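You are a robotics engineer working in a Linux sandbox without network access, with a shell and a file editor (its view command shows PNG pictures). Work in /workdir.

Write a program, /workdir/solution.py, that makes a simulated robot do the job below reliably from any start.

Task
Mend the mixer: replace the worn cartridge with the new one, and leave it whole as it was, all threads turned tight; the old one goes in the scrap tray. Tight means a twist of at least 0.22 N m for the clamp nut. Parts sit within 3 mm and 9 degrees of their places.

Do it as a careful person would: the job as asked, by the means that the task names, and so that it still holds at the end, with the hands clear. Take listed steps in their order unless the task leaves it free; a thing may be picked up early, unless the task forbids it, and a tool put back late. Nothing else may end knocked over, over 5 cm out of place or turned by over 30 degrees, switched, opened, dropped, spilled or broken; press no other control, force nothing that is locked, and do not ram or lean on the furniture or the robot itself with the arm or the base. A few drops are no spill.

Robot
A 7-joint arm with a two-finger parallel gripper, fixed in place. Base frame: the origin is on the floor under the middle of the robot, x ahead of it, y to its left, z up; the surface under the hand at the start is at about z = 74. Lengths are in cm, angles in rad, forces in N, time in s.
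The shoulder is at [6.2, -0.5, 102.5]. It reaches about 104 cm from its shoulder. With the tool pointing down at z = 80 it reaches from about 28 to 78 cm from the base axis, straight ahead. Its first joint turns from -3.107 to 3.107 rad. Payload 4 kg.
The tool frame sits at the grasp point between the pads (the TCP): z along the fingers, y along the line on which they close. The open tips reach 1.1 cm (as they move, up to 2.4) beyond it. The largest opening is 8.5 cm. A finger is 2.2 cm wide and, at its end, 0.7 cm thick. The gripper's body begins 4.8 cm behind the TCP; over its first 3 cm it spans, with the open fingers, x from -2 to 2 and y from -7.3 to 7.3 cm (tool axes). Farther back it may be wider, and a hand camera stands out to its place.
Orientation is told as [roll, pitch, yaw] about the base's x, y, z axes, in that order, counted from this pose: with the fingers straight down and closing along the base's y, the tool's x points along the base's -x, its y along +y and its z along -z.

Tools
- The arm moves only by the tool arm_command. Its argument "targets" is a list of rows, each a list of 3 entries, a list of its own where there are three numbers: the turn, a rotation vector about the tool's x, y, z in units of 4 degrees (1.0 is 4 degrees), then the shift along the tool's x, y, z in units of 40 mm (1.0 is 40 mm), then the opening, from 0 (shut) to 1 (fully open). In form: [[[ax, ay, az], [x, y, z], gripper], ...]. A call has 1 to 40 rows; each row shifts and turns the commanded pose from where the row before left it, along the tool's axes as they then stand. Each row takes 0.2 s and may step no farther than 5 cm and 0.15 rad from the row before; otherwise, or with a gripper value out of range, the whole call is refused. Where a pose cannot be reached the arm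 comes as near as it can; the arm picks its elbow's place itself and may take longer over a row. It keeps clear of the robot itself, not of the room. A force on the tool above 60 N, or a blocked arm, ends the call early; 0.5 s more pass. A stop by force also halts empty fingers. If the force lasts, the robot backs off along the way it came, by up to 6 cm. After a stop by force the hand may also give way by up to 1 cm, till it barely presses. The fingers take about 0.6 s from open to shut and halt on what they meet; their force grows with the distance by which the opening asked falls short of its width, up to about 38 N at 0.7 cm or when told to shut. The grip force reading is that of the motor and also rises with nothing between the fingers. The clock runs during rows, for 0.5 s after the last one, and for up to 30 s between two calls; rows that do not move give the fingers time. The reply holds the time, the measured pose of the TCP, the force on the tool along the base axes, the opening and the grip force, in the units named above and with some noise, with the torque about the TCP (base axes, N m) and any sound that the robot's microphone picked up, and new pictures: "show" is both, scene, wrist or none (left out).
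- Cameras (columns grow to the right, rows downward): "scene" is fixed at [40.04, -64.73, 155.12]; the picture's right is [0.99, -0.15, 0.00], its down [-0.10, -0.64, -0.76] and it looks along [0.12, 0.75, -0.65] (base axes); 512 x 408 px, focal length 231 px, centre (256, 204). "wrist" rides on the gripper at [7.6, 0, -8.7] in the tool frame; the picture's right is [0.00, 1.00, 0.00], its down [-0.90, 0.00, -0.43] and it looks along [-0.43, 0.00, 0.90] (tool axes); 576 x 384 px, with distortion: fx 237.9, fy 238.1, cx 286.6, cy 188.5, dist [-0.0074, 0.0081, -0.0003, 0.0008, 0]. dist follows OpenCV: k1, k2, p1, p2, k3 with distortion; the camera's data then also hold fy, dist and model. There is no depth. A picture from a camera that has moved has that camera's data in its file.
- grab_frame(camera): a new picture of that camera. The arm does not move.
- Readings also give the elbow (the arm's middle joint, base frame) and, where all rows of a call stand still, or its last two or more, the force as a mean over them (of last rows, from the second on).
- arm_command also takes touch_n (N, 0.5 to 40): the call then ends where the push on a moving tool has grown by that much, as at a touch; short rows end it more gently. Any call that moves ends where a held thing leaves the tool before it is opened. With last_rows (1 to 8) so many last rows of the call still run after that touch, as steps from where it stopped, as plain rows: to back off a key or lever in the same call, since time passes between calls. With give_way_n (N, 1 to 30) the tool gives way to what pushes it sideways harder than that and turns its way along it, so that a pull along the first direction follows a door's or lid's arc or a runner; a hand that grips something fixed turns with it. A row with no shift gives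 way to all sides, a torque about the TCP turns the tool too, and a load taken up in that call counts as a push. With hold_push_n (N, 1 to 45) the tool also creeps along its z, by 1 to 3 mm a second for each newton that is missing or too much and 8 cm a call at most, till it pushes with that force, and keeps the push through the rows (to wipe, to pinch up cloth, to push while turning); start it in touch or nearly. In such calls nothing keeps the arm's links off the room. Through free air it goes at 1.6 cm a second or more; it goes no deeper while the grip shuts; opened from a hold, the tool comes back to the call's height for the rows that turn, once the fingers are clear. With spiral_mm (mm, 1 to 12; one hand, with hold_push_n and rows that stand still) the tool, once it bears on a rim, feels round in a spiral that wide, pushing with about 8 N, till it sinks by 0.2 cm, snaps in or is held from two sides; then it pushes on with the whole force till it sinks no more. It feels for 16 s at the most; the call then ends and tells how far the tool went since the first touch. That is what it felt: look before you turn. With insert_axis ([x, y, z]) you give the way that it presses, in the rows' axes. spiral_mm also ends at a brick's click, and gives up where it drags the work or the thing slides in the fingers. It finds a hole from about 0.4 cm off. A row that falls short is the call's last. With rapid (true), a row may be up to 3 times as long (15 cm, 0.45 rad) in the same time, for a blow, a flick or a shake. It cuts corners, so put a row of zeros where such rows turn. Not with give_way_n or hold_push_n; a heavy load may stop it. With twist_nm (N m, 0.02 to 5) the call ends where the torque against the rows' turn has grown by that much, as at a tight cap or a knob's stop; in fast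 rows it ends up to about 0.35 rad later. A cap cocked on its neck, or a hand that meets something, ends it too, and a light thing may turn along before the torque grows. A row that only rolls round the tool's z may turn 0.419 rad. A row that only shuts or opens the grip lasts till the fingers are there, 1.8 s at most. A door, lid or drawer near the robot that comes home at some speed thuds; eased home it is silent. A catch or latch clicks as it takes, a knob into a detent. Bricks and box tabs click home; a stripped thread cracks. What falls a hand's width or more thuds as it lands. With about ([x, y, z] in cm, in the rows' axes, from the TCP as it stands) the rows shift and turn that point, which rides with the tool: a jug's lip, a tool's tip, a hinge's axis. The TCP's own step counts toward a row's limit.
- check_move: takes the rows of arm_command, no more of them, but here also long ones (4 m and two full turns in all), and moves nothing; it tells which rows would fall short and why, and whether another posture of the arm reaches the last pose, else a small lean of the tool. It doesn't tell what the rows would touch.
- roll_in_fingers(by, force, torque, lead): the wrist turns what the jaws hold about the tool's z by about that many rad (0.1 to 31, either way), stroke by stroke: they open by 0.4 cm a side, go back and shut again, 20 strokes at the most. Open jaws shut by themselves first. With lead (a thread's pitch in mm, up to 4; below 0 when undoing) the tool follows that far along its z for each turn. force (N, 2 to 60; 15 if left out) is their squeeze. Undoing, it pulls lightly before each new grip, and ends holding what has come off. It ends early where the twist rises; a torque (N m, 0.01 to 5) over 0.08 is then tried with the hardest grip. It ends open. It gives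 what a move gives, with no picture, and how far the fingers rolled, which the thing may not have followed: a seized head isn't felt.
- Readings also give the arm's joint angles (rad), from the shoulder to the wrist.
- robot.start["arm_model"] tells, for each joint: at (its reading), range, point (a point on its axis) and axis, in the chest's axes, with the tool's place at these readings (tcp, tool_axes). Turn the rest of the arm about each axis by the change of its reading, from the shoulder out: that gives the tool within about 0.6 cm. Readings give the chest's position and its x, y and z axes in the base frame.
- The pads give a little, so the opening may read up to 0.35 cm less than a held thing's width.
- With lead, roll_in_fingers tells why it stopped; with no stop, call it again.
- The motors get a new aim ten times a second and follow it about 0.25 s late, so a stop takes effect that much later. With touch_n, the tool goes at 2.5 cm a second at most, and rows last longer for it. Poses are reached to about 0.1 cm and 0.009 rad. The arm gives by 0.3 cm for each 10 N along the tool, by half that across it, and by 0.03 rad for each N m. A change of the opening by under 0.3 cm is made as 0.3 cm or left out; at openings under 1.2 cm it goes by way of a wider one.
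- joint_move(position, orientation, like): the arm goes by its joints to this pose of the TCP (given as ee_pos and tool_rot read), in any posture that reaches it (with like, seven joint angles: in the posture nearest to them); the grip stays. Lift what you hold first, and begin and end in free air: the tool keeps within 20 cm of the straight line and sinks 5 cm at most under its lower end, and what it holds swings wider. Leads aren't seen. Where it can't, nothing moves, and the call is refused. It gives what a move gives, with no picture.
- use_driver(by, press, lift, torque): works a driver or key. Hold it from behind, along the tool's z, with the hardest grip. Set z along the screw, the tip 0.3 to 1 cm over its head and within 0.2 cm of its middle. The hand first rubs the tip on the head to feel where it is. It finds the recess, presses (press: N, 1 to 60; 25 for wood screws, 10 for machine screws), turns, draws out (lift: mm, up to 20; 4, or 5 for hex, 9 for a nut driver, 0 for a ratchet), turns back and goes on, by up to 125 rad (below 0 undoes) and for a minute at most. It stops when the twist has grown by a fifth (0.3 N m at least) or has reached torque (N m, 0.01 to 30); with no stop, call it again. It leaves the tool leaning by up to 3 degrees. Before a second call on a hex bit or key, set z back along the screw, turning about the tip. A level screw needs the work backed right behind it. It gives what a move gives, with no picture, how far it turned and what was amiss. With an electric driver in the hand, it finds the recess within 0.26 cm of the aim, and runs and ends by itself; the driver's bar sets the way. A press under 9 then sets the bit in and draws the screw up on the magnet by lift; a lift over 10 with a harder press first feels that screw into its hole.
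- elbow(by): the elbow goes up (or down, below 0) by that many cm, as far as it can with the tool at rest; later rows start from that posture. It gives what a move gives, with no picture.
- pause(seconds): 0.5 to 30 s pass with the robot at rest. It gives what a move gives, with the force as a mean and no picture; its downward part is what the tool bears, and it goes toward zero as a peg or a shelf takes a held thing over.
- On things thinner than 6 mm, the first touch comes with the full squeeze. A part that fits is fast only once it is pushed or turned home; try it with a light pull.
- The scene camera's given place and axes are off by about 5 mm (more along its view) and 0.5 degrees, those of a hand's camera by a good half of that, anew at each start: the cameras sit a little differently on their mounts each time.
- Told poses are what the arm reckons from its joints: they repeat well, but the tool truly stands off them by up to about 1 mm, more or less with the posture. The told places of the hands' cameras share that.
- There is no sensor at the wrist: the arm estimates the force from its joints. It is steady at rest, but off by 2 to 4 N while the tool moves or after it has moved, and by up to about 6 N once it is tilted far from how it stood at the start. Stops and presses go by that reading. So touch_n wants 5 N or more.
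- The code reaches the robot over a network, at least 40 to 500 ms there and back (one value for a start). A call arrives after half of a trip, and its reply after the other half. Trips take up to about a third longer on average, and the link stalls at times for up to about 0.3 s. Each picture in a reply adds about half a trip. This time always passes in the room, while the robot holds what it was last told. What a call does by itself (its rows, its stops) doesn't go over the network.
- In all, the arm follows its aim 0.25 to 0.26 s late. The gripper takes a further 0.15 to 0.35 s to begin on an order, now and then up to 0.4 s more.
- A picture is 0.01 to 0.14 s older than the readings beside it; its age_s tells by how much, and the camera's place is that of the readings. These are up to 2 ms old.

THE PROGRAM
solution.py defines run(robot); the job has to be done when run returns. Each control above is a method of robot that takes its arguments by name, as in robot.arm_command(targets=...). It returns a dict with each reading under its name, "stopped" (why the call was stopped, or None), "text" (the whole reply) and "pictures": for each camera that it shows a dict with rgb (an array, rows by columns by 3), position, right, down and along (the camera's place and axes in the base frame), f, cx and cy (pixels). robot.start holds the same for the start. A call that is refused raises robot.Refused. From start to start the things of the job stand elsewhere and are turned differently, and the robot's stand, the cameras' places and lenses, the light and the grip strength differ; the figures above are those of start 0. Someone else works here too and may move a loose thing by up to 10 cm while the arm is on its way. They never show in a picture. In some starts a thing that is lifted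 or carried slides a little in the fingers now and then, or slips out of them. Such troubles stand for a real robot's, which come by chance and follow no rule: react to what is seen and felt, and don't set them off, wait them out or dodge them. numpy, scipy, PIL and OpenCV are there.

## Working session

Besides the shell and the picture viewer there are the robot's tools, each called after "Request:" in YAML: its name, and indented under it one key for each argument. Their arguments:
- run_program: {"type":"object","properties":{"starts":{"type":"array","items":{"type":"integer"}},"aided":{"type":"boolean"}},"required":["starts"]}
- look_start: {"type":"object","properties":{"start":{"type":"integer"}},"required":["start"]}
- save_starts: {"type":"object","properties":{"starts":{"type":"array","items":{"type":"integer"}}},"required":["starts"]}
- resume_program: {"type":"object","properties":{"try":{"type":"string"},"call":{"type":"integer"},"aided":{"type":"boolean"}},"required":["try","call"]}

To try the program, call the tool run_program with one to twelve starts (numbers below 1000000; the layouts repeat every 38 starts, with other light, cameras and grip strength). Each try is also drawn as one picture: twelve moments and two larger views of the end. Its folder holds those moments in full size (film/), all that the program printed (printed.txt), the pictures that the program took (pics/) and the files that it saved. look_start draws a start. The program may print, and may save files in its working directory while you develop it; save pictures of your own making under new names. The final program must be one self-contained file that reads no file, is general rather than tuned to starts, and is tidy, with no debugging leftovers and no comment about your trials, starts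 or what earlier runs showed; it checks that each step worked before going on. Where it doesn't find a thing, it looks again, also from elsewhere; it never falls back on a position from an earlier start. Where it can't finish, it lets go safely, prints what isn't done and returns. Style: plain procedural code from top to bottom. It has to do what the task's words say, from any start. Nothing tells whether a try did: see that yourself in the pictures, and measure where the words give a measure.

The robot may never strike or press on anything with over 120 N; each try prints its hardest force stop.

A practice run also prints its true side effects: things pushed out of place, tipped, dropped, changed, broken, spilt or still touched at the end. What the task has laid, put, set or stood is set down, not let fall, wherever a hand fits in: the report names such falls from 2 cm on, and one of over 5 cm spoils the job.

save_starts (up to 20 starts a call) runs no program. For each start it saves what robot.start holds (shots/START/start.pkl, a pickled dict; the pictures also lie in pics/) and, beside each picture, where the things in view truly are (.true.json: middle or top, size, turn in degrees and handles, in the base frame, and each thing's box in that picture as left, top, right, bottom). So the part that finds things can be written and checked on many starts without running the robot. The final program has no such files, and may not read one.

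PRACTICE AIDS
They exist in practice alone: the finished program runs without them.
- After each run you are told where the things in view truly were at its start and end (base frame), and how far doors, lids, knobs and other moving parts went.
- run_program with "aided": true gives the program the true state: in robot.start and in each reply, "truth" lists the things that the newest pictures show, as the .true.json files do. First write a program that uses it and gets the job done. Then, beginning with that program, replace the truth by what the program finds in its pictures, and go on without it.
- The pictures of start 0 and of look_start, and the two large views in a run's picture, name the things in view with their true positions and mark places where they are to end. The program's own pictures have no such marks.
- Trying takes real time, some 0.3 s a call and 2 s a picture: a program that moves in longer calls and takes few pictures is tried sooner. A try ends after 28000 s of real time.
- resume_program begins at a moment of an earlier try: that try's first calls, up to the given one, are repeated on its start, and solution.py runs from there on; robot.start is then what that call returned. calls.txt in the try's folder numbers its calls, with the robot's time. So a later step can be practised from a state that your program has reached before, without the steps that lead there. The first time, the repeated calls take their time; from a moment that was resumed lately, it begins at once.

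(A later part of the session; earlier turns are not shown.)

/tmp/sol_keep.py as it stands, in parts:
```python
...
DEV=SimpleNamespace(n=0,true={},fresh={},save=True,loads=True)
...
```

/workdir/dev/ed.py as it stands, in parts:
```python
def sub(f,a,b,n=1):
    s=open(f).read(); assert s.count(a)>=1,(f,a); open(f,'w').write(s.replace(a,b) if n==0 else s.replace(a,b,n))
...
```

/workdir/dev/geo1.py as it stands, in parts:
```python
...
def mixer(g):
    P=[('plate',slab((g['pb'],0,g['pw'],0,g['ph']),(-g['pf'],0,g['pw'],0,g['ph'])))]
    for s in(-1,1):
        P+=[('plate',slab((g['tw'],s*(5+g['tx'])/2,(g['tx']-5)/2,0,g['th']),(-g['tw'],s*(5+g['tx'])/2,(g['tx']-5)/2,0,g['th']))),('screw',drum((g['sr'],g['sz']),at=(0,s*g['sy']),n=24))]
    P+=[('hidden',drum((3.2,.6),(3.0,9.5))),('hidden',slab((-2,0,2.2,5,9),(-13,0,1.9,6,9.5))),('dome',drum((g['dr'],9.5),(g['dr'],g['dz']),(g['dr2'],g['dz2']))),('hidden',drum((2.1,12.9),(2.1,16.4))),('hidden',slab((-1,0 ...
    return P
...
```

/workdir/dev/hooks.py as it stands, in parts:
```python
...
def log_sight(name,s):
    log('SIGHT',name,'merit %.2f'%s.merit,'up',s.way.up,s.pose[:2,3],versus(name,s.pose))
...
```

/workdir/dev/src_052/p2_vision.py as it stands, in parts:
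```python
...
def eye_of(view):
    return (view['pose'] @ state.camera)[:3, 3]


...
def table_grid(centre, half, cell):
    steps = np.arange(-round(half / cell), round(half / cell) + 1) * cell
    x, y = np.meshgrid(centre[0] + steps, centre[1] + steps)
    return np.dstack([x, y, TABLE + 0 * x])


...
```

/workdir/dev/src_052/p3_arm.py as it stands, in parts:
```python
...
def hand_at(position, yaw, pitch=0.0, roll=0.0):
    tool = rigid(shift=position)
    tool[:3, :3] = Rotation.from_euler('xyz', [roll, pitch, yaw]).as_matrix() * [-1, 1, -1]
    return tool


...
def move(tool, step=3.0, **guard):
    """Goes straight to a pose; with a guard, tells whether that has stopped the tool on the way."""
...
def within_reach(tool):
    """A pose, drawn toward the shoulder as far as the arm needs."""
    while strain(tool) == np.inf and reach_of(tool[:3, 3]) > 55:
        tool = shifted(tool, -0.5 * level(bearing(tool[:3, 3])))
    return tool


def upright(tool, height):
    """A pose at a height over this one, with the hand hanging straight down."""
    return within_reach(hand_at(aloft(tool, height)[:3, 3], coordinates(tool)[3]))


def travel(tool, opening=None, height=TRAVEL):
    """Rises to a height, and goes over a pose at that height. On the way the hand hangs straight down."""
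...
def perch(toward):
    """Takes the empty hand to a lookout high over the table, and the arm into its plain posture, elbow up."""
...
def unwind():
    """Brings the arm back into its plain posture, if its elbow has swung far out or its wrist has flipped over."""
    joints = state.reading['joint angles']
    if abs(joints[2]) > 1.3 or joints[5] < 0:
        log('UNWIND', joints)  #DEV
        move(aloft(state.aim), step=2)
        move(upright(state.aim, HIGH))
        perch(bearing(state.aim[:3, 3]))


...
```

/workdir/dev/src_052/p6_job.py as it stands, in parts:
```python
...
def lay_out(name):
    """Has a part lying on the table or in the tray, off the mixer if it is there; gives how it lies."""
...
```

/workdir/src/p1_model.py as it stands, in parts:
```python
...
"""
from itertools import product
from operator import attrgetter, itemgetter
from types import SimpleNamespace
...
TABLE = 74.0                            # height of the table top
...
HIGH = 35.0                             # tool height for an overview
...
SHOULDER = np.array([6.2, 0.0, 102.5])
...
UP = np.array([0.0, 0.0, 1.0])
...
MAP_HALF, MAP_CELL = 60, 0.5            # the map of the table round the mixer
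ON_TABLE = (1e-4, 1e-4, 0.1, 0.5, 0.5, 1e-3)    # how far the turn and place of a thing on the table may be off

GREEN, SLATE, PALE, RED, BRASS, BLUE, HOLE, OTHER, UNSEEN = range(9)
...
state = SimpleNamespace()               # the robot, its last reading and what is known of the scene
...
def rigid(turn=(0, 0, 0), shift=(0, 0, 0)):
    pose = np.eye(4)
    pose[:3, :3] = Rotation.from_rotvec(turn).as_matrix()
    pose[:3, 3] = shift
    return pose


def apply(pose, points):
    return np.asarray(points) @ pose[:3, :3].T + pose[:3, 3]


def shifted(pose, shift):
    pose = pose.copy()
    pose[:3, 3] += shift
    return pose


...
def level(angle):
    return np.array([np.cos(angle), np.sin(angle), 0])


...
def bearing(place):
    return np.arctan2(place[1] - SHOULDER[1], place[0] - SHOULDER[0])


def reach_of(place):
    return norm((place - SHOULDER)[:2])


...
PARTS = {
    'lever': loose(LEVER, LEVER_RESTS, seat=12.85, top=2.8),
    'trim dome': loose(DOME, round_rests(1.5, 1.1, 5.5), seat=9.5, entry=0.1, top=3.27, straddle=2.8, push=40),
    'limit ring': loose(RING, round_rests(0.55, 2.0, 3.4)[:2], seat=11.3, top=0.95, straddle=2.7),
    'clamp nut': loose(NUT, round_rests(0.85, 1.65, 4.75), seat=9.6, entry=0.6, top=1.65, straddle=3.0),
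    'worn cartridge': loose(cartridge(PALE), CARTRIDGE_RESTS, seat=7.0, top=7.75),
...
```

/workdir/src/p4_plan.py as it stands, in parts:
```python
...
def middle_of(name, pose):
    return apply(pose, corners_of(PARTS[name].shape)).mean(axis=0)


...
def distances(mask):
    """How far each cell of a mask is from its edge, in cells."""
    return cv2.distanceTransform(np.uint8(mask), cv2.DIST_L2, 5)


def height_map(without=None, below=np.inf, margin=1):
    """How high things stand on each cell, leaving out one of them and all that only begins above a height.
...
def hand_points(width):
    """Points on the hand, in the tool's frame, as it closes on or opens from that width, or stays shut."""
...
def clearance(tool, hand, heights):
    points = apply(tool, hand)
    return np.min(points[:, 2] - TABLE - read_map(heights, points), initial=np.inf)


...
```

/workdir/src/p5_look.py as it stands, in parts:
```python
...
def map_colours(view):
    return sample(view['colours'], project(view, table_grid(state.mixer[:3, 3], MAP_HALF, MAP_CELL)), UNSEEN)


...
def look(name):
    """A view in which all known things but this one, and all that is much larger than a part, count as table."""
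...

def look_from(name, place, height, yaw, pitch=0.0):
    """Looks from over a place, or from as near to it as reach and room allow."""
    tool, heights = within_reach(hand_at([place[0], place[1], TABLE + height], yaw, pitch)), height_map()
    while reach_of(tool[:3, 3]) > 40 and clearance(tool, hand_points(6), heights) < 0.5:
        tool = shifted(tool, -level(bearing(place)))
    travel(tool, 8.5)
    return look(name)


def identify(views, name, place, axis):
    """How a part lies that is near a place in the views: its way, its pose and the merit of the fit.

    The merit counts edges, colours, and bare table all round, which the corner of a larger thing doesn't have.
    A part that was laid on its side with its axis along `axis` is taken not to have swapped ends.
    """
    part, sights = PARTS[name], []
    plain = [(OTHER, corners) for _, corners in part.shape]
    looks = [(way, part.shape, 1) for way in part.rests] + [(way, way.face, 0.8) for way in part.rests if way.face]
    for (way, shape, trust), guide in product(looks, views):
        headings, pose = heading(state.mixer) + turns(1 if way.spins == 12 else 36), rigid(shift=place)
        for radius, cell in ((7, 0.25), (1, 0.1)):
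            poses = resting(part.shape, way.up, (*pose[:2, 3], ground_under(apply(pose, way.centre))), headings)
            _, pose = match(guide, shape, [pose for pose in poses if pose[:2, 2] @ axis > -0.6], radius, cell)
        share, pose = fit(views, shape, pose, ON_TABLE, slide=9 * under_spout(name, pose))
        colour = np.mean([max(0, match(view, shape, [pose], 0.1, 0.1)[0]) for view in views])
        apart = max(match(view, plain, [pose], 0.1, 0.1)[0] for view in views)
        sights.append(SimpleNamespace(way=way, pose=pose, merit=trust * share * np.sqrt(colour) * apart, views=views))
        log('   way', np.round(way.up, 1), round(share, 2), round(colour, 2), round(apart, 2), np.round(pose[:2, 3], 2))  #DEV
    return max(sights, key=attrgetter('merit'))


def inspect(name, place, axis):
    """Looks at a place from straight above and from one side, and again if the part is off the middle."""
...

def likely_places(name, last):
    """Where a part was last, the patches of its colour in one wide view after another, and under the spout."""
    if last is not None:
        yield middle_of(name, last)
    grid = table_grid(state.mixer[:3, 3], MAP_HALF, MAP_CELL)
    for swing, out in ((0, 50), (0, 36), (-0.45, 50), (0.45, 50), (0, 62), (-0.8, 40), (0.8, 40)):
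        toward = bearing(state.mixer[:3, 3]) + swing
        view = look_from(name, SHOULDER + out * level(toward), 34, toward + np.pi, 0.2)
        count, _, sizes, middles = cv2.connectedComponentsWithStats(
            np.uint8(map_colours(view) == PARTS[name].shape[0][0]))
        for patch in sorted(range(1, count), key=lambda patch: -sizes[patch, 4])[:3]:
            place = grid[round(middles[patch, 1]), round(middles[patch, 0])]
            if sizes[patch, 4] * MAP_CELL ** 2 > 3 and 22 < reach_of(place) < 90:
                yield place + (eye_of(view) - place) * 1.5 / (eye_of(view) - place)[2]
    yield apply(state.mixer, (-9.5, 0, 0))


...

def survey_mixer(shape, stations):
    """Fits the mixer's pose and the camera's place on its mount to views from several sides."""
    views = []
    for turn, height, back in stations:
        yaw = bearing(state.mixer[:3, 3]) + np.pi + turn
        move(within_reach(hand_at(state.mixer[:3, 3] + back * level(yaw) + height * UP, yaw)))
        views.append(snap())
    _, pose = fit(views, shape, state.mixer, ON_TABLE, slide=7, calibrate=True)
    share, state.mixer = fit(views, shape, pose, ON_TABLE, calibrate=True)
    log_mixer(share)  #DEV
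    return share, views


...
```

```bash
cd /workdir && cat src/p6_job.py
```

```text
# ---------------------------------------------------------------- handling the parts

def pick_up(name, sight, choice):
    """Grips a part on the table as planned, after one more look from close by."""
    shape, tool, pose = PARTS[name].shape, choice.tool, choice.pose
    log_plan(name, tool, pose, choice.goal)  #DEV
    travel(tool, clearing(choice.width))
    move(shifted(tool, 7 * UP), step=0.5, touch_n=10)
    view = snap()
    share, _ = fit([view], shape, pose, ON_TABLE)
    log('   hover share', round(share, 2))  #DEV
    if share < 0.45 * sight.merit:
        raise Setback(f'the {name} is no longer where it was')
    _, better = fit(sight.views + [view], shape, pose, ON_TABLE)
    grasp(name, better @ inv(pose) @ tool, better, choice.width, choice.goal[2, :3])
    log_load('picked')  #DEV


def occupied(area):
    """Looks whether something lies on an area of the map.

    A blot that stays in the picture from one place to the next is the load, which has slid in the fingers.
    """
    view = look('')
    blot = cv2.dilate(np.uint8(~np.isin(view['colours'], (GREEN, UNSEEN))), np.ones((9, 9))) > 0
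    view['colours'][state.load.blot], state.load.blot = GREEN, blot
    return np.sum(area & ~np.isin(map_colours(view), (GREEN, UNSEEN))) * MAP_CELL ** 2 > 4


def put_down(goal):
    """Sets the load down in a pose, if a last look shows that the place is still as it was."""
    load = state.load
    shape, tool = PARTS[load.name].shape, goal @ inv(load.held)
    footprint = np.zeros(state.bare.shape, np.uint8)
    fill(footprint, cells(apply(goal, corners_of(shape))), 1)
    near = distances(footprint == 0) * MAP_CELL < 2.5
    height = carrying_height(tool)
    log('   carrying height', load.name, height)  #DEV
    travel(upright(tool, height), height=height)
    if tray_margin(goal[:3, 3]) > 0:
        before = state.poses['scrap tray']
        _, now = match(look('scrap tray'), TRAY, [before], 12)
        if norm((now - before)[:3, 3]) > 1.5:
            raise Setback('the scrap tray has been moved')
    elif occupied(near):
        state.bare[near] = False
        raise Setback(f'something lies where the {load.name} was to go')
    move(aloft(tool, height))
    log_load('over goal')  #DEV
    high = lower(tool, beyond=0.8)
    log('   put down', load.name, round(high, 2))  #DEV
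    if high > 2.5 and abs(high - load.met) > 0.3:       # the same height at two places is a load that hangs low
        state.bare[near], load.met = False, high
        raise Setback(f'the {load.name} meets something on the way down')
    state.poses[load.name] = goal
    let_go(load.width)
    move(drawn_back(state.aim), step=0.5, touch_n=12)


def park(goals=None):
    """Puts the load on one of these goals, or else wherever the table has room."""
    load = state.load
    for choice in (goals or [], on_table(load.name, load.up)):
        cost, goal = best_goal(choice, load.held, hand_points(load.width), height_map())
        if cost < np.inf:
            return put_down(goal)
    raise Setback(f'there is no room for the {load.name}')


def sweep(path, opening):
    """Comes down at the start of a path, slides gently to its end, and comes back with the fingers shut."""
    travel(path[0], opening)
    if lower(path[0]) < 0.5:
        move(path[-1], step=0.3, touch_n=10)
        state.opening = 0
        stay(2)
        move(path[0], step=0.3, touch_n=15)


def make_room(name, sight):
    """Takes a part to where the hand has room for it; failing that, draws or pushes it out along the table."""
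    way, pose = sight.way, sight.pose
    if choice := plan_shift(name, way, pose):
        log('SHIFT', name, choice.width)  #DEV
        pick_up(name, sight, choice)
        put_down(choice.goal)
    elif path := first_clear(name, draws(name, way, pose), way.width):
        log('DRAW', name, coordinates(path[0]), path[-1][:3, 3])  #DEV
        sweep(path, clearing(way.width))
        let_go(way.width)
    elif path := first_clear(name, pushes(name, pose), 0):
        log('PUSH', name, coordinates(path[0]), path[-1][:3, 3])  #DEV
        sweep(path, 0)
    else:
        raise Setback(f'the hand cannot get at the {name}')


def roll_nut(angle, **options):
    return note(state.robot.roll_in_fingers(by=angle, force=30, lead=float(np.sign(angle)) * NUT_PITCH_MM, **options))


def run_nut(direction):
    """Rolls the nut along its thread until the roll stops; gives why it has, and how far the fingers rolled."""
    rolled = 0
    for _ in range(4):
        stopped = roll_nut(30 * direction, torque=NUT_TORQUE)
        rolled += state.reading['fingers rolled']
        if stopped:
            break
    return stopped or '', rolled


def unscrew(tight):
    """Breaks the gripped nut loose, runs it up its thread and grips it again."""
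    load, state.load = state.load, None
    if tight:
        roll_nut(-3)
    run_nut(-1)
    stay(2)
    state.load = load


def take_off(name):
    """Takes a part off the mixer. The arm pulls harder with the hand leaning, which is used on a part that sticks."""
    way, high, nut = PARTS[name].rests[0], state.mounted.pop(name), name == 'clamp nut'
    pose, lean = shifted(seat_of(name), high * UP), 0.6 if name in state.stuck and not nut else 0
    tool = hand_at(apply(pose, way.centre) + 0.8 * lean * UP, heading(state.mixer) + np.pi, lean)
    tool = drawn_back(tool, way.depth)
    travel(tool, clearing(way.width))
    grasp(name, tool, pose, way.width, UP)
    if nut:
        unscrew(tight=high < 0.5)
    log_load('taken')  #DEV
    if move(aloft(state.aim), step=0.25, touch_n=12 if nut else 40):
        state.stuck.add(name)
        let_go(way.width)
        raise Setback(f'the {name} has not come off')


def feel_top(name, push=0):
    """Feels for a part on the mixer with the fingertips, and presses it if asked; gives how high it sits."""
    part = PARTS[name]
    tool = hand_at(seat_of(name)[:3, 3] + (part.top + fingertips(part.straddle)) * UP, heading(state.mixer) + np.pi)
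    travel(tool, part.straddle)
    stay(4)
    if lower(tool, beyond=0.6) < 0.8 and push:
        stay(8, hold_push_n=push)
    high = height_over(tool)
    log('   felt top', name, push, round(high, 2))  #DEV
    move(aloft(state.aim), step=1)
    return high


def check_seat(name, push=0):
    """Feels whether a part is on the mixer; if it is, notes how far it is from home."""
    high = feel_top(name, push)
    if high > -0.25:
        state.mounted[name] = high if high > 0.25 else 0


def mount(name):
    """Puts the part that is in the hand into its place in the mixer."""
    part, load = PARTS[name], state.load
    tool = seat_of(name) @ inv(load.held)
    travel(tool)
    log_load('over seat')  #DEV
    high = lower(tool, beyond=0.6)
    log('   entry', name, round(high, 2))  #DEV
    log_load('touch')  #DEV
    if high > part.entry + 0.3:
        stay(10, hold_push_n=10, spiral_mm=4)
        log('   after spiral', round(height_over(tool), 2))  #DEV
    if height_over(tool) > part.entry + 0.3:
        raise Setback(f'the {name} does not go in')
    if name == 'new cartridge':
        stay(15, hold_push_n=35)
        log('   pushed', round(height_over(tool), 2))  #DEV
    if name == 'clamp nut':
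        state.load = None
        stopped, rolled = run_nut(1)
        let_go(load.width)
        if 'torque asked for' not in stopped or rolled < 12:
            raise Setback('the clamp nut has not run down tight')
    let_go(load.width)
    move(aloft(state.aim), step=1)
    check_seat(name, part.push)
    if state.mounted.get(name) != 0:
        raise Setback(f'the {name} does not sit in its place')


# ---------------------------------------------------------------- the job
# Each step gives True when it is done, and may be called again after it has done a part of its work.

def lay_out(name):
    """Has a part lying on the table or in the tray, off the mixer if it is there; gives how it lies."""
    unwind()
    if name in state.handled - {*state.mounted, *state.poses}:
        check_seat(name)                # a part that is lost may have stayed on the mixer
    if name in state.mounted:
        take_off(name)
        park(in_tray(name, UP) if name == 'worn cartridge' else None)
    sight = find(name)
    if not sight:
        raise Setback(f'the {name} is not in sight')
    return sight


def scrap(name):
    """Takes a part to the scrap tray; it is done when it is seen wholly within the tray's walls."""
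    lay_out('scrap tray')
    sight = lay_out(name)
    if tray_margin(apply(sight.pose, corners_of(PARTS[name].shape))) > 0:
        return True
    if choice := plan_onward(name, sight.way, sight.pose):
        pick_up(name, sight, choice)
        put_down(choice.goal)
    else:
        make_room(name, sight)
    return False


def install(name):
    """Fits a part into the mixer, after standing it up or making room round it where that is needed."""
    sight = lay_out(name)
    choice = plan_onward(name, sight.way, sight.pose)
    if not choice:
        make_room(name, sight)
        return False
    pick_up(name, sight, choice)
    if sight.way.then is not None:
        put_down(choice.goal)
        return False
    mount(name)
    return True


def gauge_height():
    """Feels the top of the whole mixer, to learn by how much the heights that the arm tells are off."""
    high = feel_top('lever', push=8)
    if abs(high) > 0.6:
        raise Setback('the top of the mixer is not felt where it is seen')
    state.sag = high
    note(state.robot.pause(seconds=0.5))
    return True


def measure_opened_mixer():
    """Measures the mixer's axis more finely, on the nut and the stem, once they show."""
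    travel(hand_at(state.mixer[:3, 3], heading(state.mixer) + np.pi), 8.5)
    share, _ = survey_mixer(OPENED_MIXER, [(0, 18, 7.6), (0, 17, 0), (1.6, 17, 0), (1.6, 18, 7.6), (2.4, 17, 0),
                                           (0, 19, 0), (-1.6, 17, 0), (-1.6, 18, 7.6), (-2.4, 17, 0)])
    return share > 0.3


def persist(step, *names):
    """Calls a step until it is done; whatever is still in the hand after a setback is put down first."""
    for _ in range(16):
        try:
            if state.load:
                park()
            if step(*names):
                return True
        except (Setback, state.robot.Refused) as setback:
            print(f'Setback: {setback}.')
            log('SETBACK', setback)  #DEV
    return False


def withdraw():
    """Sets down what is still held, and takes the hand up and away."""
    if state.load:
        set_down(state.load.width)
    toward = bearing(state.aim[:3, 3])
    travel(hand_at([*(SHOULDER + 42 * level(toward))[:2], TABLE + 32], toward + np.pi), 8.5)


def run(robot):
    stack = ['lever', 'trim dome', 'limit ring', 'clamp nut', 'worn cartridge']
    state.robot, state.opening, state.load = robot, 8.5, None
    state.camera = np.eye(4)                    # how the hand camera sits off its given place
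    state.sag = 0.0                             # how much lower the tool is than the arm tells
    state.poses = {}                            # where the loose things on the table are
    state.mounted = dict.fromkeys(stack, 0)     # how high over its seat each part on the mixer sits
    state.handled = set(stack)                  # the parts that can have got onto the mixer
    state.stuck = set()                         # the parts that have resisted a pull
    state.failed = []                           # the grips that have not worked
    note(robot.start)
    steps = [('find the mixer', find_mixer),
             ('gauge its height', gauge_height),
             ('find the scrap tray', lay_out, 'scrap tray'),
             ('find the new cartridge', lay_out, 'new cartridge'),
             ('take off the lever', lay_out, 'lever'),
             ('take off the trim dome', lay_out, 'trim dome'),
             ('measure the opened mixer', measure_opened_mixer),
             ('take off the limit ring', lay_out, 'limit ring'),
             ('unscrew the clamp nut', lay_out, 'clamp nut'),
             ('scrap the worn cartridge', scrap, 'worn cartridge'),
             ('fit the new cartridge', install, 'new cartridge'),
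             ('screw the clamp nut tight', install, 'clamp nut'),
             ('fit the limit ring', install, 'limit ring'),
             ('fit the trim dome', install, 'trim dome'),
             ('fit the lever', install, 'lever')]
    while steps and persist(*steps[0][1:]):
        steps.pop(0)
    try:
        withdraw()
    except (Setback, robot.Refused) as setback:
        print(f'The hand may not be clear: {setback}.')
    print(f'Not done: {", ".join(step[0] for step in steps)}.' if steps else 'The mixer is mended.')
```

```bash
cd /workdir && cat dev/hooks.py dev/x_lever.py dev/x_slip.py dev/off.py dev/raw.py dev/lever_report.py; ls runs | tail -5; ls runs/$(ls runs | tail -1)
```

```text
# ---- development hooks
import pickle
np.set_printoptions(precision=2,suppress=True,linewidth=200)
DEV=SimpleNamespace(n=0,true={},fresh={},save=True,loads=False)
TN={'lever':'mixer lever'}
def log(*a):
    with open('log.txt','a') as f: print(*a,file=f)
def _caller():
    import sys
    f=sys._getframe(2); names=[]
    while f and len(names)<3:
        if f.f_code.co_name not in('note','command','move','log_reply','snap','stay','<listcomp>','look'): names.append(f.f_code.co_name)
        f=f.f_back
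    return '<'.join(names[:2])
def log_reply(r):
    extra=[l[:110] for l in r['text'].split('\n') if not l.startswith(('joints allow','stopped','mean f')) and l.split(':')[0] not in ('time_s','ee_pos','tool_rot','wrist_force','wrist_torque','width','grasp_force','joint angles','elbow','chest position','chest axes')]
    log('      .',_caller(),'t',r['time_s'],'p',r['ee_pos'],r['tool_rot'],'F',r['wrist_force'],'w',r['width'],'j',np.round(r['joint angles'],1),(r['stopped'] or '')[:70],extra or '')
    for t in r.get('truth') or []:
        if 'centre' in t or 'tray' in t['name']: DEV.true[t['name']]=t
def _grab(robot):
    if hasattr(DEV,'grab'): return
    DEV.grab=robot.grab_frame
def log_view(view,tag=None):
    r=DEV.last
    d={k:v for k,v in r['pictures']['wrist'].items()}; d['truth']=r.get('truth')
    for k in ('ee_pos','tool_rot','width','time_s'): d[k]=state.reading[k]
    d['mount']=state.camera; d['mixer']=getattr(state,'mixer',None); d['poses']=dict(state.poses); d['mounted']=dict(state.mounted)
    d['load']=state.load and dict(vars(state.load))
    DEV.n+=1; tag=tag or _caller().replace('<','-')
    DEV.fresh={t['name']:t for t in r.get('truth') or [] if 'centre' in t or 'tray' in t['name']}; DEV.true.update(DEV.fresh)
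    log('      . picture',DEV.n,tag)
    if DEV.save:
        d['png']=cv2.imencode('.png',d.pop('rgb')[...,::-1])[1]
        pickle.dump(d,open(f"{DEV.n:03d}_{tag}.pkl",'wb'))
def versus(name,pose):
    t=DEV.fresh.get(TN.get(name,name))
    if not t: return ''
    c=corners_of(PARTS[name].shape); mid=apply(pose,(c.min(0)+c.max(0))/2)
    return f"err {mid-(t.get('centre') or t['top'])} yaw err {np.degrees(wrap(heading(pose)-np.radians(t['yaw']+90))):.1f} true tilt {t.get('tilt')}"
def log_sight(name,s):
    log('SIGHT',name,'merit %.2f'%s.merit,'up',s.way.up,s.pose[:2,3],versus(name,s.pose))
def log_mixer(share):
    t=DEV.true.get('worn cartridge') or DEV.true.get('trim dome'); e=''
    if t:
        a=np.radians(t['yaw']+90); e=state.mixer[:2,3]-(np.array(t['centre'])-('worn' in t['name'])*0.15*level(a))[:2],round(np.degrees(wrap(heading(state.mixer)-a)),1)
    log('MIXER share %.2f'%share,state.mixer[:2,3],'err',e,'mount',np.degrees(turn_of(state.camera)),state.camera[:3,3])
def log_load(tag):
    if not (DEV.loads and state.robot.start.get('truth') and state.load): return
    DEV.last=state.robot.grab_frame(camera='wrist'); log_view(None,'load_'+tag.replace(' ',''))
    log('LOAD',tag,state.load.name,versus(state.load.name,measured()@state.load.held))
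def log_plan(name,tool,pose,goal):
    log('PLAN',name,coordinates(tool),'->',coordinates(goal@inv(pose)@tool))
def snap():
    DEV.last=state.robot.grab_frame(camera='wrist')
    view=prepared(DEV.last['pictures']['wrist']); log_view(view)
    return view
# experiment: only the lever; it is let go over its parking place from random heights and has to be fitted again
_persist=persist
def persist(step,*names):
    if step in (find_mixer,gauge_height) or names in (('scrap tray',),('new cartridge',)): return _persist(step,*names)
    rng=np.random.default_rng(int(abs(state.robot.start['ee_pos'][1])*100))
    for k in range(4):
        take_off('lever'); load=state.load
        _,goal=best_goal(on_table('lever',UP),load.held,hand_points(load.width),height_map())
        tool=goal@inv(load.held); travel(tool); h=rng.uniform(1,9)
        c=coordinates(tool); move(hand_at(c[:3]+(h+2)*UP,c[3]+rng.uniform(-1.2,1.2),rng.choice([0.0,0.35,0.35,0.25])))
        let_go(4); note(state.robot.pause(seconds=3)); log('DROP',h); t0=state.reading['time_s']
        ok=_persist(install,'lever'); print('round',k,ok,round(state.reading['time_s']-t0))
        if not ok: break
    return False
# experiment: the hand lets go at random points of its carries
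_command=command
def command(steps, aim, **options):
    if not hasattr(DEV,'rng'):
        DEV.rng=np.random.default_rng(int(abs(state.robot.start['ee_pos'][1])*100)+SEED); DEV.drops={}; DEV.loads=False
    load=state.load
    length=sum(norm(s[:3,3]) for s in steps)
    if load and DEV.drops.get(load.name,0)<2 and len(steps)>1 and DEV.rng.random()<length/170:
        DEV.drops[load.name]=DEV.drops.get(load.name,0)+1
        k=DEV.rng.integers(1,len(steps))
        rows=[[list(np.degrees(turn_of(s))/4),list(s[:3,3]/4),(0 if i<k else min(load.width+1.2,8.5))/8.5] for i,s in enumerate(steps[:k+2] if aim[2,3]>state.aim[2,3]-1 else steps[:k]+[np.eye(4)]*2)]
        note(state.robot.arm_command(targets=rows,**options))
        note(state.robot.pause(seconds=3))
        state.opening=min(load.width+1.2,8.5)
        log('DROP',load.name,np.round(np.array(state.reading['ee_pos'])-state.mixer[:3,3],1),'w',state.reading['width'])
        state.load=None
        raise Setback(f'the {load.name} was let go (test)')
    return _command(steps, aim, **options)
SEED=1
import glob,sys,numpy as np,cv2
sys.path.insert(0,'dev')
from data import load as dload, sheet
exec(''.join(l for f in sorted(glob.glob('src/p*.py')) for l in open(f) if '#DEV' not in l))
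np.set_printoptions(precision=2,suppress=True,linewidth=200)
PAL=np.uint8([(60,140,60),(70,70,110),(230,230,230),(220,40,40),(220,170,30),(40,80,230),(0,0,0),(255,0,255),(0,0,0)])
def pic(run,n): return dload(glob.glob(f'runs/{run}/{n:03d}_*.pkl')[0])
def restore(d):
    state.camera=d['mount']; state.mixer=d['mixer']; state.poses=dict(d['poses']); state.failed=[]; state.mounted=d.get('mounted',{})
    state.load=d['load'] and SimpleNamespace(**d['load']); state.reading=d
    state.bare=np.ones((241,241),bool)
def relook(d,name):
    global snap
    restore(d); snap=lambda: prepared(d)
    return look(name)
def draw(view,shape,pose,im=None,col=(255,255,0)):
    im=view['rgb'].copy() if im is None else im
    pts,_=outline(view,shape,pose)
    if len(pts):
        for x,y in np.round(project(view,apply(pose,pts))).astype(int):
            if 0<=x<im.shape[1] and 0<=y<im.shape[0]: im[y,x]=col
    return im
def grounded(p): return np.array([p[0],p[1],ground_under(p)])
# offline helpers for the pictures of unaided tries
exec(open('dev/off.py').read())
import json
def raw(run,n):
    d=json.load(open(f'runs/{run}/pics/{n:03d}_wrist.json')); d={k:(np.array(v) if isinstance(v,list) else v) for k,v in d.items()}
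    d['rgb']=cv2.imread(f'runs/{run}/pics/{n:03d}_wrist.png')[...,::-1].copy(); return d
def numbers(run): return sorted(int(f.split('/')[-1][:3]) for f in glob.glob(f'runs/{run}/pics/*_wrist.png'))
def calibrate(run,xy):
    ns=numbers(run); state.camera=np.eye(4); state.mixer=rigid(shift=(*xy,TABLE)); state.load=None; state.poses={}; state.mounted={}; state.failed=[]
    views=[prepared(raw(run,n)) for n in ns[4:10]]
    _,pose=fit(views,MIXER,state.mixer,ON_TABLE,slide=7,calibrate=True)
    share,state.mixer=fit(views,MIXER,pose,ON_TABLE,calibrate=True); state.bare=np.ones((241,241),bool)
    return share
def rawlook(run,n,name):
    global snap
    snap=lambda: prepared(raw(run,n))
    return look(name)
import pickle,numpy as np,sys
for v in sys.argv[1].split(','):
    out=pickle.load(open(f'/tmp/lever{v}.pkl','rb')); print('variant',v)
    for tilt,ks in ((0,[0]),(28,[1]),(175,[2]),(90,[3,4])):
        S=[o for o in out if o[3] and abs(o[2]-tilt)<6]
        right=[max(ks,key=lambda k:o[4][k]) for o in S]
        m=np.array([o[4][k] for o,k in zip(S,right)]); mar=np.array([o[4][k]-max(x for j,x in enumerate(o[4]) if j!=k) for o,k in zip(S,right)])
        e=np.array([np.linalg.norm(o[5][k][:2]) for o,k in zip(S,right)])
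        print('  tilt',tilt,'n',len(S),'merit min %.2f med %.2f'%(m.min(),np.median(m)),'margins',np.sort(mar)[:5].round(2),'med %.2f'%np.median(mar),'err med %.3f p90 %.2f max %.2f'%(np.median(e),np.percentile(e,90),e.max()))
    print('  false',np.sort([max(o[4]) for o in out if not o[3]])[::-1][:6].round(2))
053_start26
053_start5008
053_start8007
053_start8023
053_start8034
001_find_mixer-persist.pkl
002_find_mixer-persist.pkl
003_find_mixer-persist.pkl
004_survey_mixer-find_mixer.pkl
005_survey_mixer-find_mixer.pkl
006_survey_mixer-find_mixer.pkl
007_survey_mixer-find_mixer.pkl
008_survey_mixer-find_mixer.pkl
009_survey_mixer-find_mixer.pkl
010_look_from-likely_places.pkl
011_look_from-inspect.pkl
012_look_from-inspect.pkl
013_look_from-likely_places.pkl
014_look_from-likely_places.pkl
015_look_from-inspect.pkl
016_look_from-inspect.pkl
017_look_from-likely_places.pkl
018_look_from-inspect.pkl
019_look_from-inspect.pkl
020_pick_up-make_room.pkl
021_occupied-put_down.pkl
022_look_from-inspect.pkl
023_look_from-inspect.pkl
024_pick_up-install.pkl
025_occupied-put_down.pkl
026_look_from-inspect.pkl
027_look_from-inspect.pkl
028_pick_up-install.pkl
029_occupied-put_down.pkl
030_look_from-inspect.pkl
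031_look_from-inspect.pkl
032_pick_up-install.pkl
033_look_from-likely_places.pkl
034_look_from-inspect.pkl
035_look_from-inspect.pkl
036_pick_up-install.pkl
037_look_from-likely_places.pkl
038_look_from-inspect.pkl
039_look_from-inspect.pkl
040_look_from-inspect.pkl
041_look_from-inspect.pkl
042_pick_up-make_room.pkl
043_occupied-put_down.pkl
044_look_from-inspect.pkl
045_look_from-inspect.pkl
046_pick_up-install.pkl
047_occupied-put_down.pkl
048_look_from-inspect.pkl
049_look_from-inspect.pkl
050_pick_up-install.pkl
051_occupied-put_down.pkl
052_look_from-inspect.pkl
053_look_from-inspect.pkl
054_pick_up-install.pkl
055_look_from-likely_places.pkl
056_look_from-inspect.pkl
057_look_from-inspect.pkl
058_look_from-likely_places.pkl
059_look_from-inspect.pkl
060_look_from-inspect.pkl
061_look_from-inspect.pkl
062_look_from-inspect.pkl
063_look_from-inspect.pkl
064_look_from-inspect.pkl
065_look_from-likely_places.pkl
066_look_from-likely_places.pkl
067_look_from-inspect.pkl
068_look_from-inspect.pkl
069_look_from-inspect.pkl
070_look_from-inspect.pkl
071_look_from-likely_places.pkl
072_look_from-inspect.pkl
073_look_from-inspect.pkl
074_look_from-inspect.pkl
075_look_from-inspect.pkl
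076_look_from-inspect.pkl
077_look_from-inspect.pkl
078_pick_up-make_room.pkl
079_occupied-put_down.pkl
080_look_from-inspect.pkl
081_look_from-inspect.pkl
082_pick_up-install.pkl
083_occupied-put_down.pkl
084_look_from-inspect.pkl
085_look_from-inspect.pkl
086_look_from-likely_places.pkl
087_look_from-inspect.pkl
088_look_from-inspect.pkl
089_look_from-inspect.pkl
090_look_from-inspect.pkl
091_look_from-inspect.pkl
092_look_from-inspect.pkl
093_look_from-likely_places.pkl
094_look_from-inspect.pkl
095_look_from-inspect.pkl
096_look_from-inspect.pkl
097_look_from-inspect.pkl
098_look_from-likely_places.pkl
099_look_from-inspect.pkl
100_look_from-inspect.pkl
101_look_from-likely_places.pkl
102_look_from-inspect.pkl
103_look_from-inspect.pkl
104_look_from-inspect.pkl
105_look_from-inspect.pkl
106_look_from-likely_places.pkl
107_look_from-inspect.pkl
108_look_from-inspect.pkl
109_look_from-likely_places.pkl
110_look_from-likely_places.pkl
111_look_from-inspect.pkl
112_look_from-inspect.pkl
113_look_from-inspect.pkl
114_look_from-inspect.pkl
115_look_from-inspect.pkl
116_look_from-inspect.pkl
117_pick_up-install.pkl
118_occupied-put_down.pkl
119_look_from-inspect.pkl
120_look_from-inspect.pkl
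121_pick_up-install.pkl
122_occupied-put_down.pkl
123_look_from-inspect.pkl
124_look_from-inspect.pkl
125_pick_up-install.pkl
126_look_from-likely_places.pkl
127_look_from-inspect.pkl
128_look_from-inspect.pkl
129_pick_up-install.pkl
130_occupied-put_down.pkl
131_look_from-inspect.pkl
132_look_from-inspect.pkl
133_pick_up-install.pkl
134_occupied-put_down.pkl
135_look_from-inspect.pkl
136_look_from-inspect.pkl
137_pick_up-install.pkl
calls.txt
film
film.png
log.txt
pics
printed.txt
solution.py
```

```bash
cd /workdir && grep -v '^      \.' runs/053_start8023/log.txt | grep -v '   way' | head -80; echo ------; grep -v '^      \.' runs/053_start22/log.txt | grep -v '   way' | head -70
```

```text
plate 0.25 [62.2 15.2]
mixer 0.27 [62.4 18.3] 0.0
mixer 0.38 [62.4 19. ] 0.0
MIXER share 0.66 [62.5  19.08] err (array([-0.  ,  0.08]), np.float64(-0.1)) mount [0.06 0.04 0.03] [ 0.17  0.26 -0.58]
   felt top lever 8 0.0
SIGHT scrap tray merit 0.57 up [0. 0. 1.] [52.52  0.29] err [-0.08  0.09  0.  ] yaw err -90.4 true tilt 0
SIGHT new cartridge merit 0.78 up [0. 0. 1.] [64.33  2.74] err [-0.02 -0.   -0.03] yaw err -1.1 true tilt 0
DROP 7.199037178550372
   felt top lever 0 -0.66
SIGHT lever merit 0.87 up [-0.08  0.   -1.  ] [60.44 44.15] err [-0.02  0.05  0.1 ] yaw err 179.1 true tilt 175
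SHIFT lever 4.0
PLAN lever [60.52 43.77 77.89  4.75  0.21  0.  ] -> [38.56 39.69 77.89  4.71  0.21  0.  ]
   hover share 0.91
   carrying height lever 7.0
   put down lever 0.02
SIGHT lever merit 0.80 up [-0.08  0.   -1.  ] [38.59 40.09] err [0.03 0.   0.1 ] yaw err 179.2 true tilt 175
PLAN lever [38.65 40.85 77.77  4.72 -0.42  0.  ] -> [39.33 39.75 76.7   5.84  1.15 -0.  ]
   hover share 0.81
   carrying height lever 7.0
   put down lever 0.16
SIGHT lever merit 0.36 up [0.13 0.99 0.  ] [38.57 39.76] err [-0.08 -0.86  0.01] yaw err -88.4 true tilt 90
SIGHT lever merit 0.09 up [0.13 0.99 0.  ] [74.94 42.46] err [34.64  1.28  0.01] yaw err -56.8 true tilt 90
SIGHT lever merit 0.18 up [0.13 0.99 0.  ] [76.96  5.81] err [ 36.63 -35.39   0.01] yaw err -56.2 true tilt 90
SIGHT lever merit 0.07 up [0. 0. 1.] [17.22 61.35] err [-21.01  20.25   0.11] yaw err -64.6 true tilt 90
SIGHT lever merit 0.16 up [0.13 0.99 0.  ] [77.11  5.82] err [ 36.73 -35.42   0.01] yaw err -54.9 true tilt 90
SIGHT lever merit 0.10 up [0.45 0.   0.89] [72.31 22.22] err [ 34.78 -24.62  -0.43] yaw err 138.7 true tilt 90
SIGHT lever merit 0.09 up [0. 0. 1.] [16.86 69.16] err [-21.6   22.65   0.11] yaw err 121.8 true tilt 90
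SIGHT lever merit 0.06 up [ 0.13 -0.99  0.  ] [82.79  2.26] err [ 41.38 -40.25   0.01] yaw err 39.3 true tilt 90
SIGHT lever merit 0.15 up [ 0.13 -0.99  0.  ] [74.84 44.39] err [35.02 -2.31  0.01] yaw err 128.8 true tilt 90
SIGHT lever merit 0.17 up [0.13 0.99 0.  ] [76.88  6.01] err [ 36.66 -35.11   0.01] yaw err -58.5 true tilt 90
SIGHT lever merit 0.10 up [0. 0. 1.] [17.57 70.64] err [-20.75  29.55   0.11] yaw err -62.8 true tilt 90
SIGHT lever merit 0.09 up [0.13 0.99 0.  ] [75.49 23.39] err [ 35.59 -17.55   0.01] yaw err -65.0 true tilt 90
SIGHT lever merit 0.07 up [ 0.13 -0.99  0.  ] [21.32 22.9 ] err [-16.94 -24.07   0.01] yaw err 157.6 true tilt 90
SIGHT lever merit 0.02 up [ 0.13 -0.99  0.  ] [56.82 13.73] err [ 18.58 -33.24   0.01] yaw err 157.9 true tilt 90
PLAN lever [38.28 45.02 76.76  4.34 -0.21  0.  ] -> [40.3  43.52 78.54  4.35  0.2  -1.06]
   hover share 0.5
   carrying height lever 7.0
   put down lever -0.21
SIGHT lever merit 0.77 up [0. 0. 1.] [38.84 40.48] err [ 0.07  0.08 -0.1 ] yaw err -0.9 true tilt 0
SHIFT lever 4.0
PLAN lever [38.84 40.48 76.81  4.16  0.    0.  ] -> [38.5  40.08 76.81  4.71  0.    0.  ]
   hover share 0.61
   carrying height lever 7.0
   put down lever -0.03
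SIGHT lever merit 0.80 up [0. 0. 1.] [38.52 40.14] err [ 0.02  0.06 -0.1 ] yaw err 0.0 true tilt 0
PLAN lever [38.52 40.14 76.81  1.57  0.    0.  ] -> [62.5  19.08 89.65  3.14  0.   -0.  ]
   hover share 0.79
   early touch 1.59
   early touch 0.9
   early touch 0.48
   entry lever 0.35
   after spiral 0.15
   felt top lever 8 0.03
DROP 3.725154659271025
   felt top lever 0 -0.64
SIGHT lever merit 0.85 up [-0.08  0.   -1.  ] [54.91 51.03] err [-0.01  0.    0.1 ] yaw err 178.9 true tilt 175
SHIFT lever 4.0
PLAN lever [55.15 50.72 77.89  5.22  0.21  0.  ] -> [38.56 39.69 77.89  4.71  0.21 -0.  ]
   hover share 0.88
   carrying height lever 7.0
SETBACK the lever has slipped
   felt top lever 0 -0.57
SIGHT lever merit 0.83 up [-0.08  0.   -1.  ] [55.99 51.35] err [0.07 0.04 0.1 ] yaw err 179.3 true tilt 175
SHIFT lever 4.0
PLAN lever [56.41 50.73 77.77  2.08 -0.42  0.  ] -> [41.43 43.83 77.77  4.71 -0.42 -0.  ]
   hover share 0.77
   carrying height lever 7.0
   put down lever -0.0
SIGHT lever merit 0.77 up [-0.08  0.   -1.  ] [41.47 43.2 ] err [0.03 0.03 0.1 ] yaw err -179.6 true tilt 175
PLAN lever [41.43 42.13 77.59  1.6  -0.61  0.  ] -> [41.04 43.63 77.01  2.17  0.96 -0.  ]
   hover share 0.82
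   carrying height lever 7.0
   put down lever 0.01
SIGHT lever merit 0.52 up [0.13 0.99 0.  ] [41.17 42.98] err [-0.06  0.1   0.01] yaw err -90.0 true tilt 90
PLAN lever [38.67 38.35 76.76  3.79  0.21  0.  ] -> [38.21 41.   78.54  3.83 -0.2   1.06]
   hover share 0.67
   carrying height lever 7.0
   put down lever -0.09
SIGHT lever merit 0.76 up [0. 0. 1.] [41.17 43.16] err [ 0.05  0.04 -0.1 ] yaw err 0.1 true tilt 0
PLAN lever [41.17 43.16 76.81  3.88  0.    0.  ] -> [62.5  19.08 89.65  3.14  0.   -0.  ]
------
plate 0.37 [72.8 16.4]
mixer 0.35 [72.8 18.8] 0.0
mixer 0.5 [72.8 19.4] 0.0
MIXER share 0.46 [72.52 18.91] err (array([ 0.02, -0.09]), np.float64(-0.2)) mount [-0.09  0.12 -0.05] [0.41 0.25 0.27]
   felt top lever 8 0.01
SIGHT scrap tray merit 0.57 up [0. 0. 1.] [ 70.37 -11.03] err [-0.13 -0.03  0.  ] yaw err 89.9 true tilt 0
SIGHT new cartridge merit 0.79 up [0. 0. 1.] [61.52 12.32] err [-0.03 -0.11 -0.02] yaw err -0.4 true tilt 0
DROP 2.3064633370424463
   felt top lever 0 -0.59
SIGHT lever merit 0.77 up [0. 0. 1.] [45.33 34.04] err [ 0.11  0.05 -0.09] yaw err 0.6 true tilt 0
PLAN lever [45.33 34.04 76.81  2.12  0.    0.  ] -> [72.52 18.91 89.65  3.14  0.   -0.  ]
   hover share 0.75
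   entry lever 0.17
   felt top lever 8 0.0
DROP 5.223194735897558
   felt top lever 0 -0.66
SIGHT lever merit 0.80 up [-0.08  0.   -1.  ] [53.72 26.99] err [ 0.04 -0.04  0.1 ] yaw err 179.2 true tilt 175
PLAN lever [54.13 27.63 77.77  4.23 -0.42  0.  ] -> [47.96 40.61 76.7   2.17  1.15  0.  ]
   hover share 0.76
   carrying height lever 19.5
   put down lever 0.01
SIGHT lever merit 0.44 up [0.13 0.99 0.  ] [48.37 39.69] err [ 0.06 -0.01  0.01] yaw err -90.5 true tilt 90
SIGHT lever merit 0.13 up [-0.08  0.   -1.  ] [82.01  0.28] err [ 35.21 -33.78  -0.2 ] yaw err 150.2 true tilt 90
SIGHT lever merit 0.04 up [ 0.13 -0.99  0.  ] [33.4  49.84] err [-14.76  10.07   0.01] yaw err -23.2 true tilt 90
SIGHT lever merit 0.00 up [0.13 0.99 0.  ] [14.69 41.02] err [-31.81   0.95   0.01] yaw err -56.8 true tilt 90
SIGHT lever merit 0.02 up [0.13 0.99 0.  ] [29.15  5.27] err [-15.07 -33.5    0.01] yaw err -8.1 true tilt 90
SIGHT lever merit 0.08 up [0. 0. 1.] [27.35 74.8 ] err [-19.39  40.61   0.11] yaw err 148.8 true tilt 90
SIGHT lever merit 0.02 up [0.13 0.99 0.  ] [ 29.23 -10.65] err [-14.98 -49.4    0.01] yaw err -7.6 true tilt 90
SIGHT lever merit 0.02 up [0. 0. 1.] [18.58 73.15] err [-25.82  37.51   0.11] yaw err 87.8 true tilt 90
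SIGHT lever merit 0.00 up [0.13 0.99 0.  ] [16.56 21.05] err [-32.85 -14.03   0.01] yaw err 172.9 true tilt 90
SIGHT lever merit 0.00 up [0. 0. 1.] [55.47 11.43] err [  5.95 -25.52   0.11] yaw err -119.1 true tilt 90
PLAN lever [45.91 35.04 76.76  3.79  0.21  0.  ] -> [45.23 37.83 78.54  3.83 -0.2   1.06]
   hover share 0.6
   carrying height lever 7.0
   put down lever -0.09
SIGHT lever merit 0.69 up [0. 0. 1.] [48.33 40.36] err [ 0.13 -0.07 -0.1 ] yaw err 0.9 true tilt 0
PLAN lever [48.33 40.36 76.81  3.7   0.    0.  ] -> [72.52 18.91 89.65  3.14  0.   -0.  ]
   hover share 0.5
   entry lever 0.15
   felt top lever 8 0.0
DROP 8.17766454418511
   felt top lever 0 -0.6
SIGHT lever merit 0.15 up [0.13 0.99 0.  ] [83.2   0.51] err [ 24.94 -46.07   0.31] yaw err -150.9 true tilt 175
SIGHT lever merit 0.83 up [-0.08  0.   -1.  ] [55.29 47.24] err [ 0.06 -0.04  0.1 ] yaw err 179.5 true tilt 175
PLAN lever [54.15 48.23 77.14  2.47  0.96  0.  ] -> [45.43 37.17 77.47  4.79 -0.61 -0.  ]
   hover share 0.62
   carrying height lever 7.0
   put down lever 0.07
SIGHT lever merit 0.45 up [0.13 0.99 0.  ] [44.8  36.76] err [-0.16  0.02  0.01] yaw err -90.0 true tilt 90
SIGHT lever merit 0.04 up [ 0.13 -0.99  0.  ] [33.41 49.94] err [-10.25  12.07   0.01] yaw err 5.8 true tilt 90
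SIGHT lever merit 0.10 up [-0.08  0.   -1.  ] [82.27  6.49] err [ 39.71 -31.34  -0.2 ] yaw err -6.2 true tilt 90
SIGHT lever merit 0.01 up [ 0.13 -0.99  0.  ] [13.48 43.56] err [-30.63   5.94   0.01] yaw err -3.6 true tilt 90
SIGHT lever merit 0.03 up [ 0.13 -0.99  0.  ] [33.05 40.2 ] err [-10.59   2.31   0.01] yaw err 6.3 true tilt 90
SIGHT lever merit 0.15 up [0.13 0.99 0.  ] [83.33  0.37] err [ 39.65 -31.77   0.01] yaw err 172.4 true tilt 90
SIGHT lever merit 0.08 up [0. 0. 1.] [27.37 74.94] err [-14.88  42.66   0.11] yaw err 177.9 true tilt 90
SIGHT lever merit 0.04 up [0.13 0.99 0.  ] [87.83 42.9 ] err [42.66  6.52  0.01] yaw err -97.5 true tilt 90
SIGHT lever merit 0.03 up [0.13 0.99 0.  ] [ 31.84 -15.11] err [-10.75 -46.95   0.01] yaw err 152.1 true tilt 90
SIGHT lever merit 0.15 up [0.13 0.99 0.  ] [83.22  0.32] err [ 39.65 -31.76   0.01] yaw err 170.4 true tilt 90
SIGHT lever merit 0.03 up [0.45 0.   0.89] [21.32 73.48] err [-18.    39.61  -0.43] yaw err 109.8 true tilt 90
SIGHT lever merit 0.00 up [0. 0. 1.] [14.17 21.27] err [-29.97 -11.73   0.11] yaw err -138.3 true tilt 90
SIGHT lever merit 0.00 up [0. 0. 1.] [55.5  11.45] err [ 10.48 -23.54   0.11] yaw err -91.2 true tilt 90
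PLAN lever [40.69 33.89 76.72  3.3   0.    0.  ] -> [43.88 33.66 78.44  4.16 -0.3   1.11]
   hover share 0.59
   carrying height lever 7.0
   put down lever 0.02
SIGHT lever merit 0.71 up [0. 0. 1.] [45.79 36.25] err [ 0.07 -0.04 -0.1 ] yaw err 0.4 true tilt 0
PLAN lever [45.79 36.25 76.81  4.41  0.    0.  ] -> [72.52 18.91 89.65  3.14  0.   -0.  ]
   hover share 0.52
   entry lever 0.18
   felt top lever 8 -0.01
```

```bash
cd /workdir && mkdir -p dev/src_053 && cp src/* dev/src_053/ && cat > /tmp/e.py <<'EOF'
exec(open('dev/ed.py').read())
sub(p1,"from itertools import product\n","from contextlib import suppress\nfrom itertools import product\n")
sub(p1,"""ON_TABLE = (""","""# the wide views of a search: bearing from the mixer's, reach, and outward lean of the hand
LOOKOUTS = [(0, 50, 0.2), (0, 36, 0.2), (-0.45, 50, 0.2), (0.45, 50, 0.2), (0, 62, 0.2),
            (-0.8, 40, 0.2), (0.8, 40, 0.2), (-0.35, 62, 0.5), (0.35, 62, 0.5)]
ON_TABLE = (""")
s=open(p1).read()
a=s.index("# the wide views of a search"); b=s.index("ON_TABLE = ("); c=s.index("\n",b)+1
s=s[:a]+s[b:c]+s[a:b]+s[c:]; open(p1,'w').write(s)
sub(p3,"""        move(upright(state.aim, HIGH))
        perch(""","""        with suppress(Setback):
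            move(upright(state.aim, HIGH))
        perch(""")
s=open(p5).read()
a=s.index("def look_from("); b=s.index("def identify(")
s=s[:a]+'''def look_from(name, place, height, yaw, pitch=0.0):
    """Looks from over a place, or from as near to it as reach and room allow. Far out, the hand leans toward it."""
    unwind()
    outward, out, heights = level(bearing(place)), max(reach_of(place), 30), height_map()
    lean = np.clip((out - 72) / 22, 0, 0.5) * np.cross(outward, UP)
    tool = rigid(lean, [*(SHOULDER + out * outward)[:2], TABLE + height]) @ hand_at((0, 0, 0), yaw, pitch)
    tool = within_reach(tool)
    while reach_of(tool[:3, 3]) > 40 and clearance(tool, hand_points(6), heights) < 0.5:
        tool = shifted(tool, -outward)
    travel(tool, 8.5)
    return look(name)


'''+s[b:]
a=s.index("def likely_places("); b=s.index("def survey_mixer(")
s=s[:a]+'''def likely_places(name, last, doubtful):
    """Where a part was last, and the patches of its colour in one wide view after another.

    A patch that runs into a larger thing or out of the view is only added to `doubtful`.
    """
    if last is not None:
        yield middle_of(name, last)
    grid = table_grid(state.mixer[:3, 3], MAP_HALF, MAP_CELL)
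    for swing, out, lean in LOOKOUTS:
        toward = bearing(state.mixer[:3, 3]) + swing
        view = look_from(name, SHOULDER + out * level(toward), 34, toward + np.pi, lean)
        seen = map_colours(view)
        count, labels, sizes, middles = cv2.connectedComponentsWithStats(np.uint8(seen == PARTS[name].shape[0][0]))
        cut = labels[distances(seen != UNSEEN) < 2]
        for patch in sorted(range(1, count), key=lambda patch: -sizes[patch, 4])[:5]:
            place = grid[round(middles[patch, 1]), round(middles[patch, 0])]
            place = place + (eye_of(view) - place) * 1.5 / (eye_of(view) - place)[2]
            if sizes[patch, 4] * MAP_CELL ** 2 < 3 or not 22 < reach_of(place) < 98:
                continue
            if patch in cut:
                doubtful.append(place)
            else:
                yield place
    doubtful.sort(key=lambda place: norm(place - state.mixer[:3, 3]))


def find(name):
    """Looks for a part on the table until it shows plainly; gives the best sight of it, or None."""
    last, tried, best = state.poses.pop(name, None), [], SimpleNamespace(merit=0)
    doubtful = [apply(state.mixer, (-9.5, 0, 0))]               # under the spout
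    for places in (likely_places(name, last, doubtful), doubtful):
        for place in places if best.merit < 0.3 else ():
            if all(norm((place - other)[:2]) > 3 for other in tried):
                tried.append(place)
                sight = inspect(name, place, np.zeros(2) if last is None else last[:2, 2])
                log_sight(name, sight)  #DEV
                best = max(best, sight, key=attrgetter('merit'))
                if best.merit > 0.5:
                    break
    if best.merit < 0.22:
        return None
    state.poses[name] = best.pose
    return best


'''+s[b:]
open(p5,'w').write(s)
sub(p6,"""    lay_out('scrap tray')
    sight = lay_out(name)""","""    lay_out('scrap tray')
    lay_out('new cartridge')            # so that it isn't taken for the worn one
    sight = lay_out(name)""")
EOF
python /tmp/e.py && sed -n 1,36p src/p1_model.py && ls runs/053_start8023/*likely* | wc -l && ls runs/053_start22/*likely* | wc -l
```

```text
"""Mend the mixer: strip it, scrap the worn cartridge, fit the new one and build it up again.

Lengths are in cm and angles in rad. A pose is a 4 x 4 matrix in the base frame. A part's own frame has
its origin in the middle of its foot, z up its axis and x toward the back of the mixer, away from the spout.
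"""
from contextlib import suppress
from itertools import product
from operator import attrgetter, itemgetter
from types import SimpleNamespace

import cv2
import numpy as np
from numpy.linalg import inv, norm
from scipy.spatial.transform import Rotation

TABLE = 74.0                            # height of the table top
TRAVEL = 19.5                           # tool height over the table at which it and its load clear the mixer
HIGH = 35.0                             # tool height for an overview
LOW = 7.0                               # tool height for carrying a part across bare table
SHOULDER = np.array([6.2, 0.0, 102.5])
UPPER_ARM, FOREARM, HAND = 42.1, 31.4, 31.0
DRAW_BACK = 4.0                         # how far the hand draws back from what it has put down
HEADROOM = 4.0                          # free height under the spout
UP = np.array([0.0, 0.0, 1.0])
NUT_PITCH_MM, NUT_TORQUE = 2, 0.35
MAP_HALF, MAP_CELL = 60, 0.5            # the map of the table round the mixer
ON_TABLE = (1e-4, 1e-4, 0.1, 0.5, 0.5, 1e-3)    # how far the turn and place of a thing on the table may be off
# the wide views of a search: bearing from the mixer's, reach, and outward lean of the hand
LOOKOUTS = [(0, 50, 0.2), (0, 36, 0.2), (-0.45, 50, 0.2), (0.45, 50, 0.2), (0, 62, 0.2),
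            (-0.8, 40, 0.2), (0.8, 40, 0.2), (-0.35, 62, 0.5), (0.35, 62, 0.5)]

GREEN, SLATE, PALE, RED, BRASS, BLUE, HOLE, OTHER, UNSEEN = range(9)
# log(red / green) and log(blue / green) of each colour, once the table's green is scaled to grey
HUES = [(GREEN, 0, 0), (SLATE, 0.07, 0.2), (PALE, 0.15, 0.04), (PALE, 0.28, -0.22),
        (RED, 0.7, 0.05), (BRASS, 0.36, -0.8), (BLUE, -0.15, 0.5)]

118
28
```

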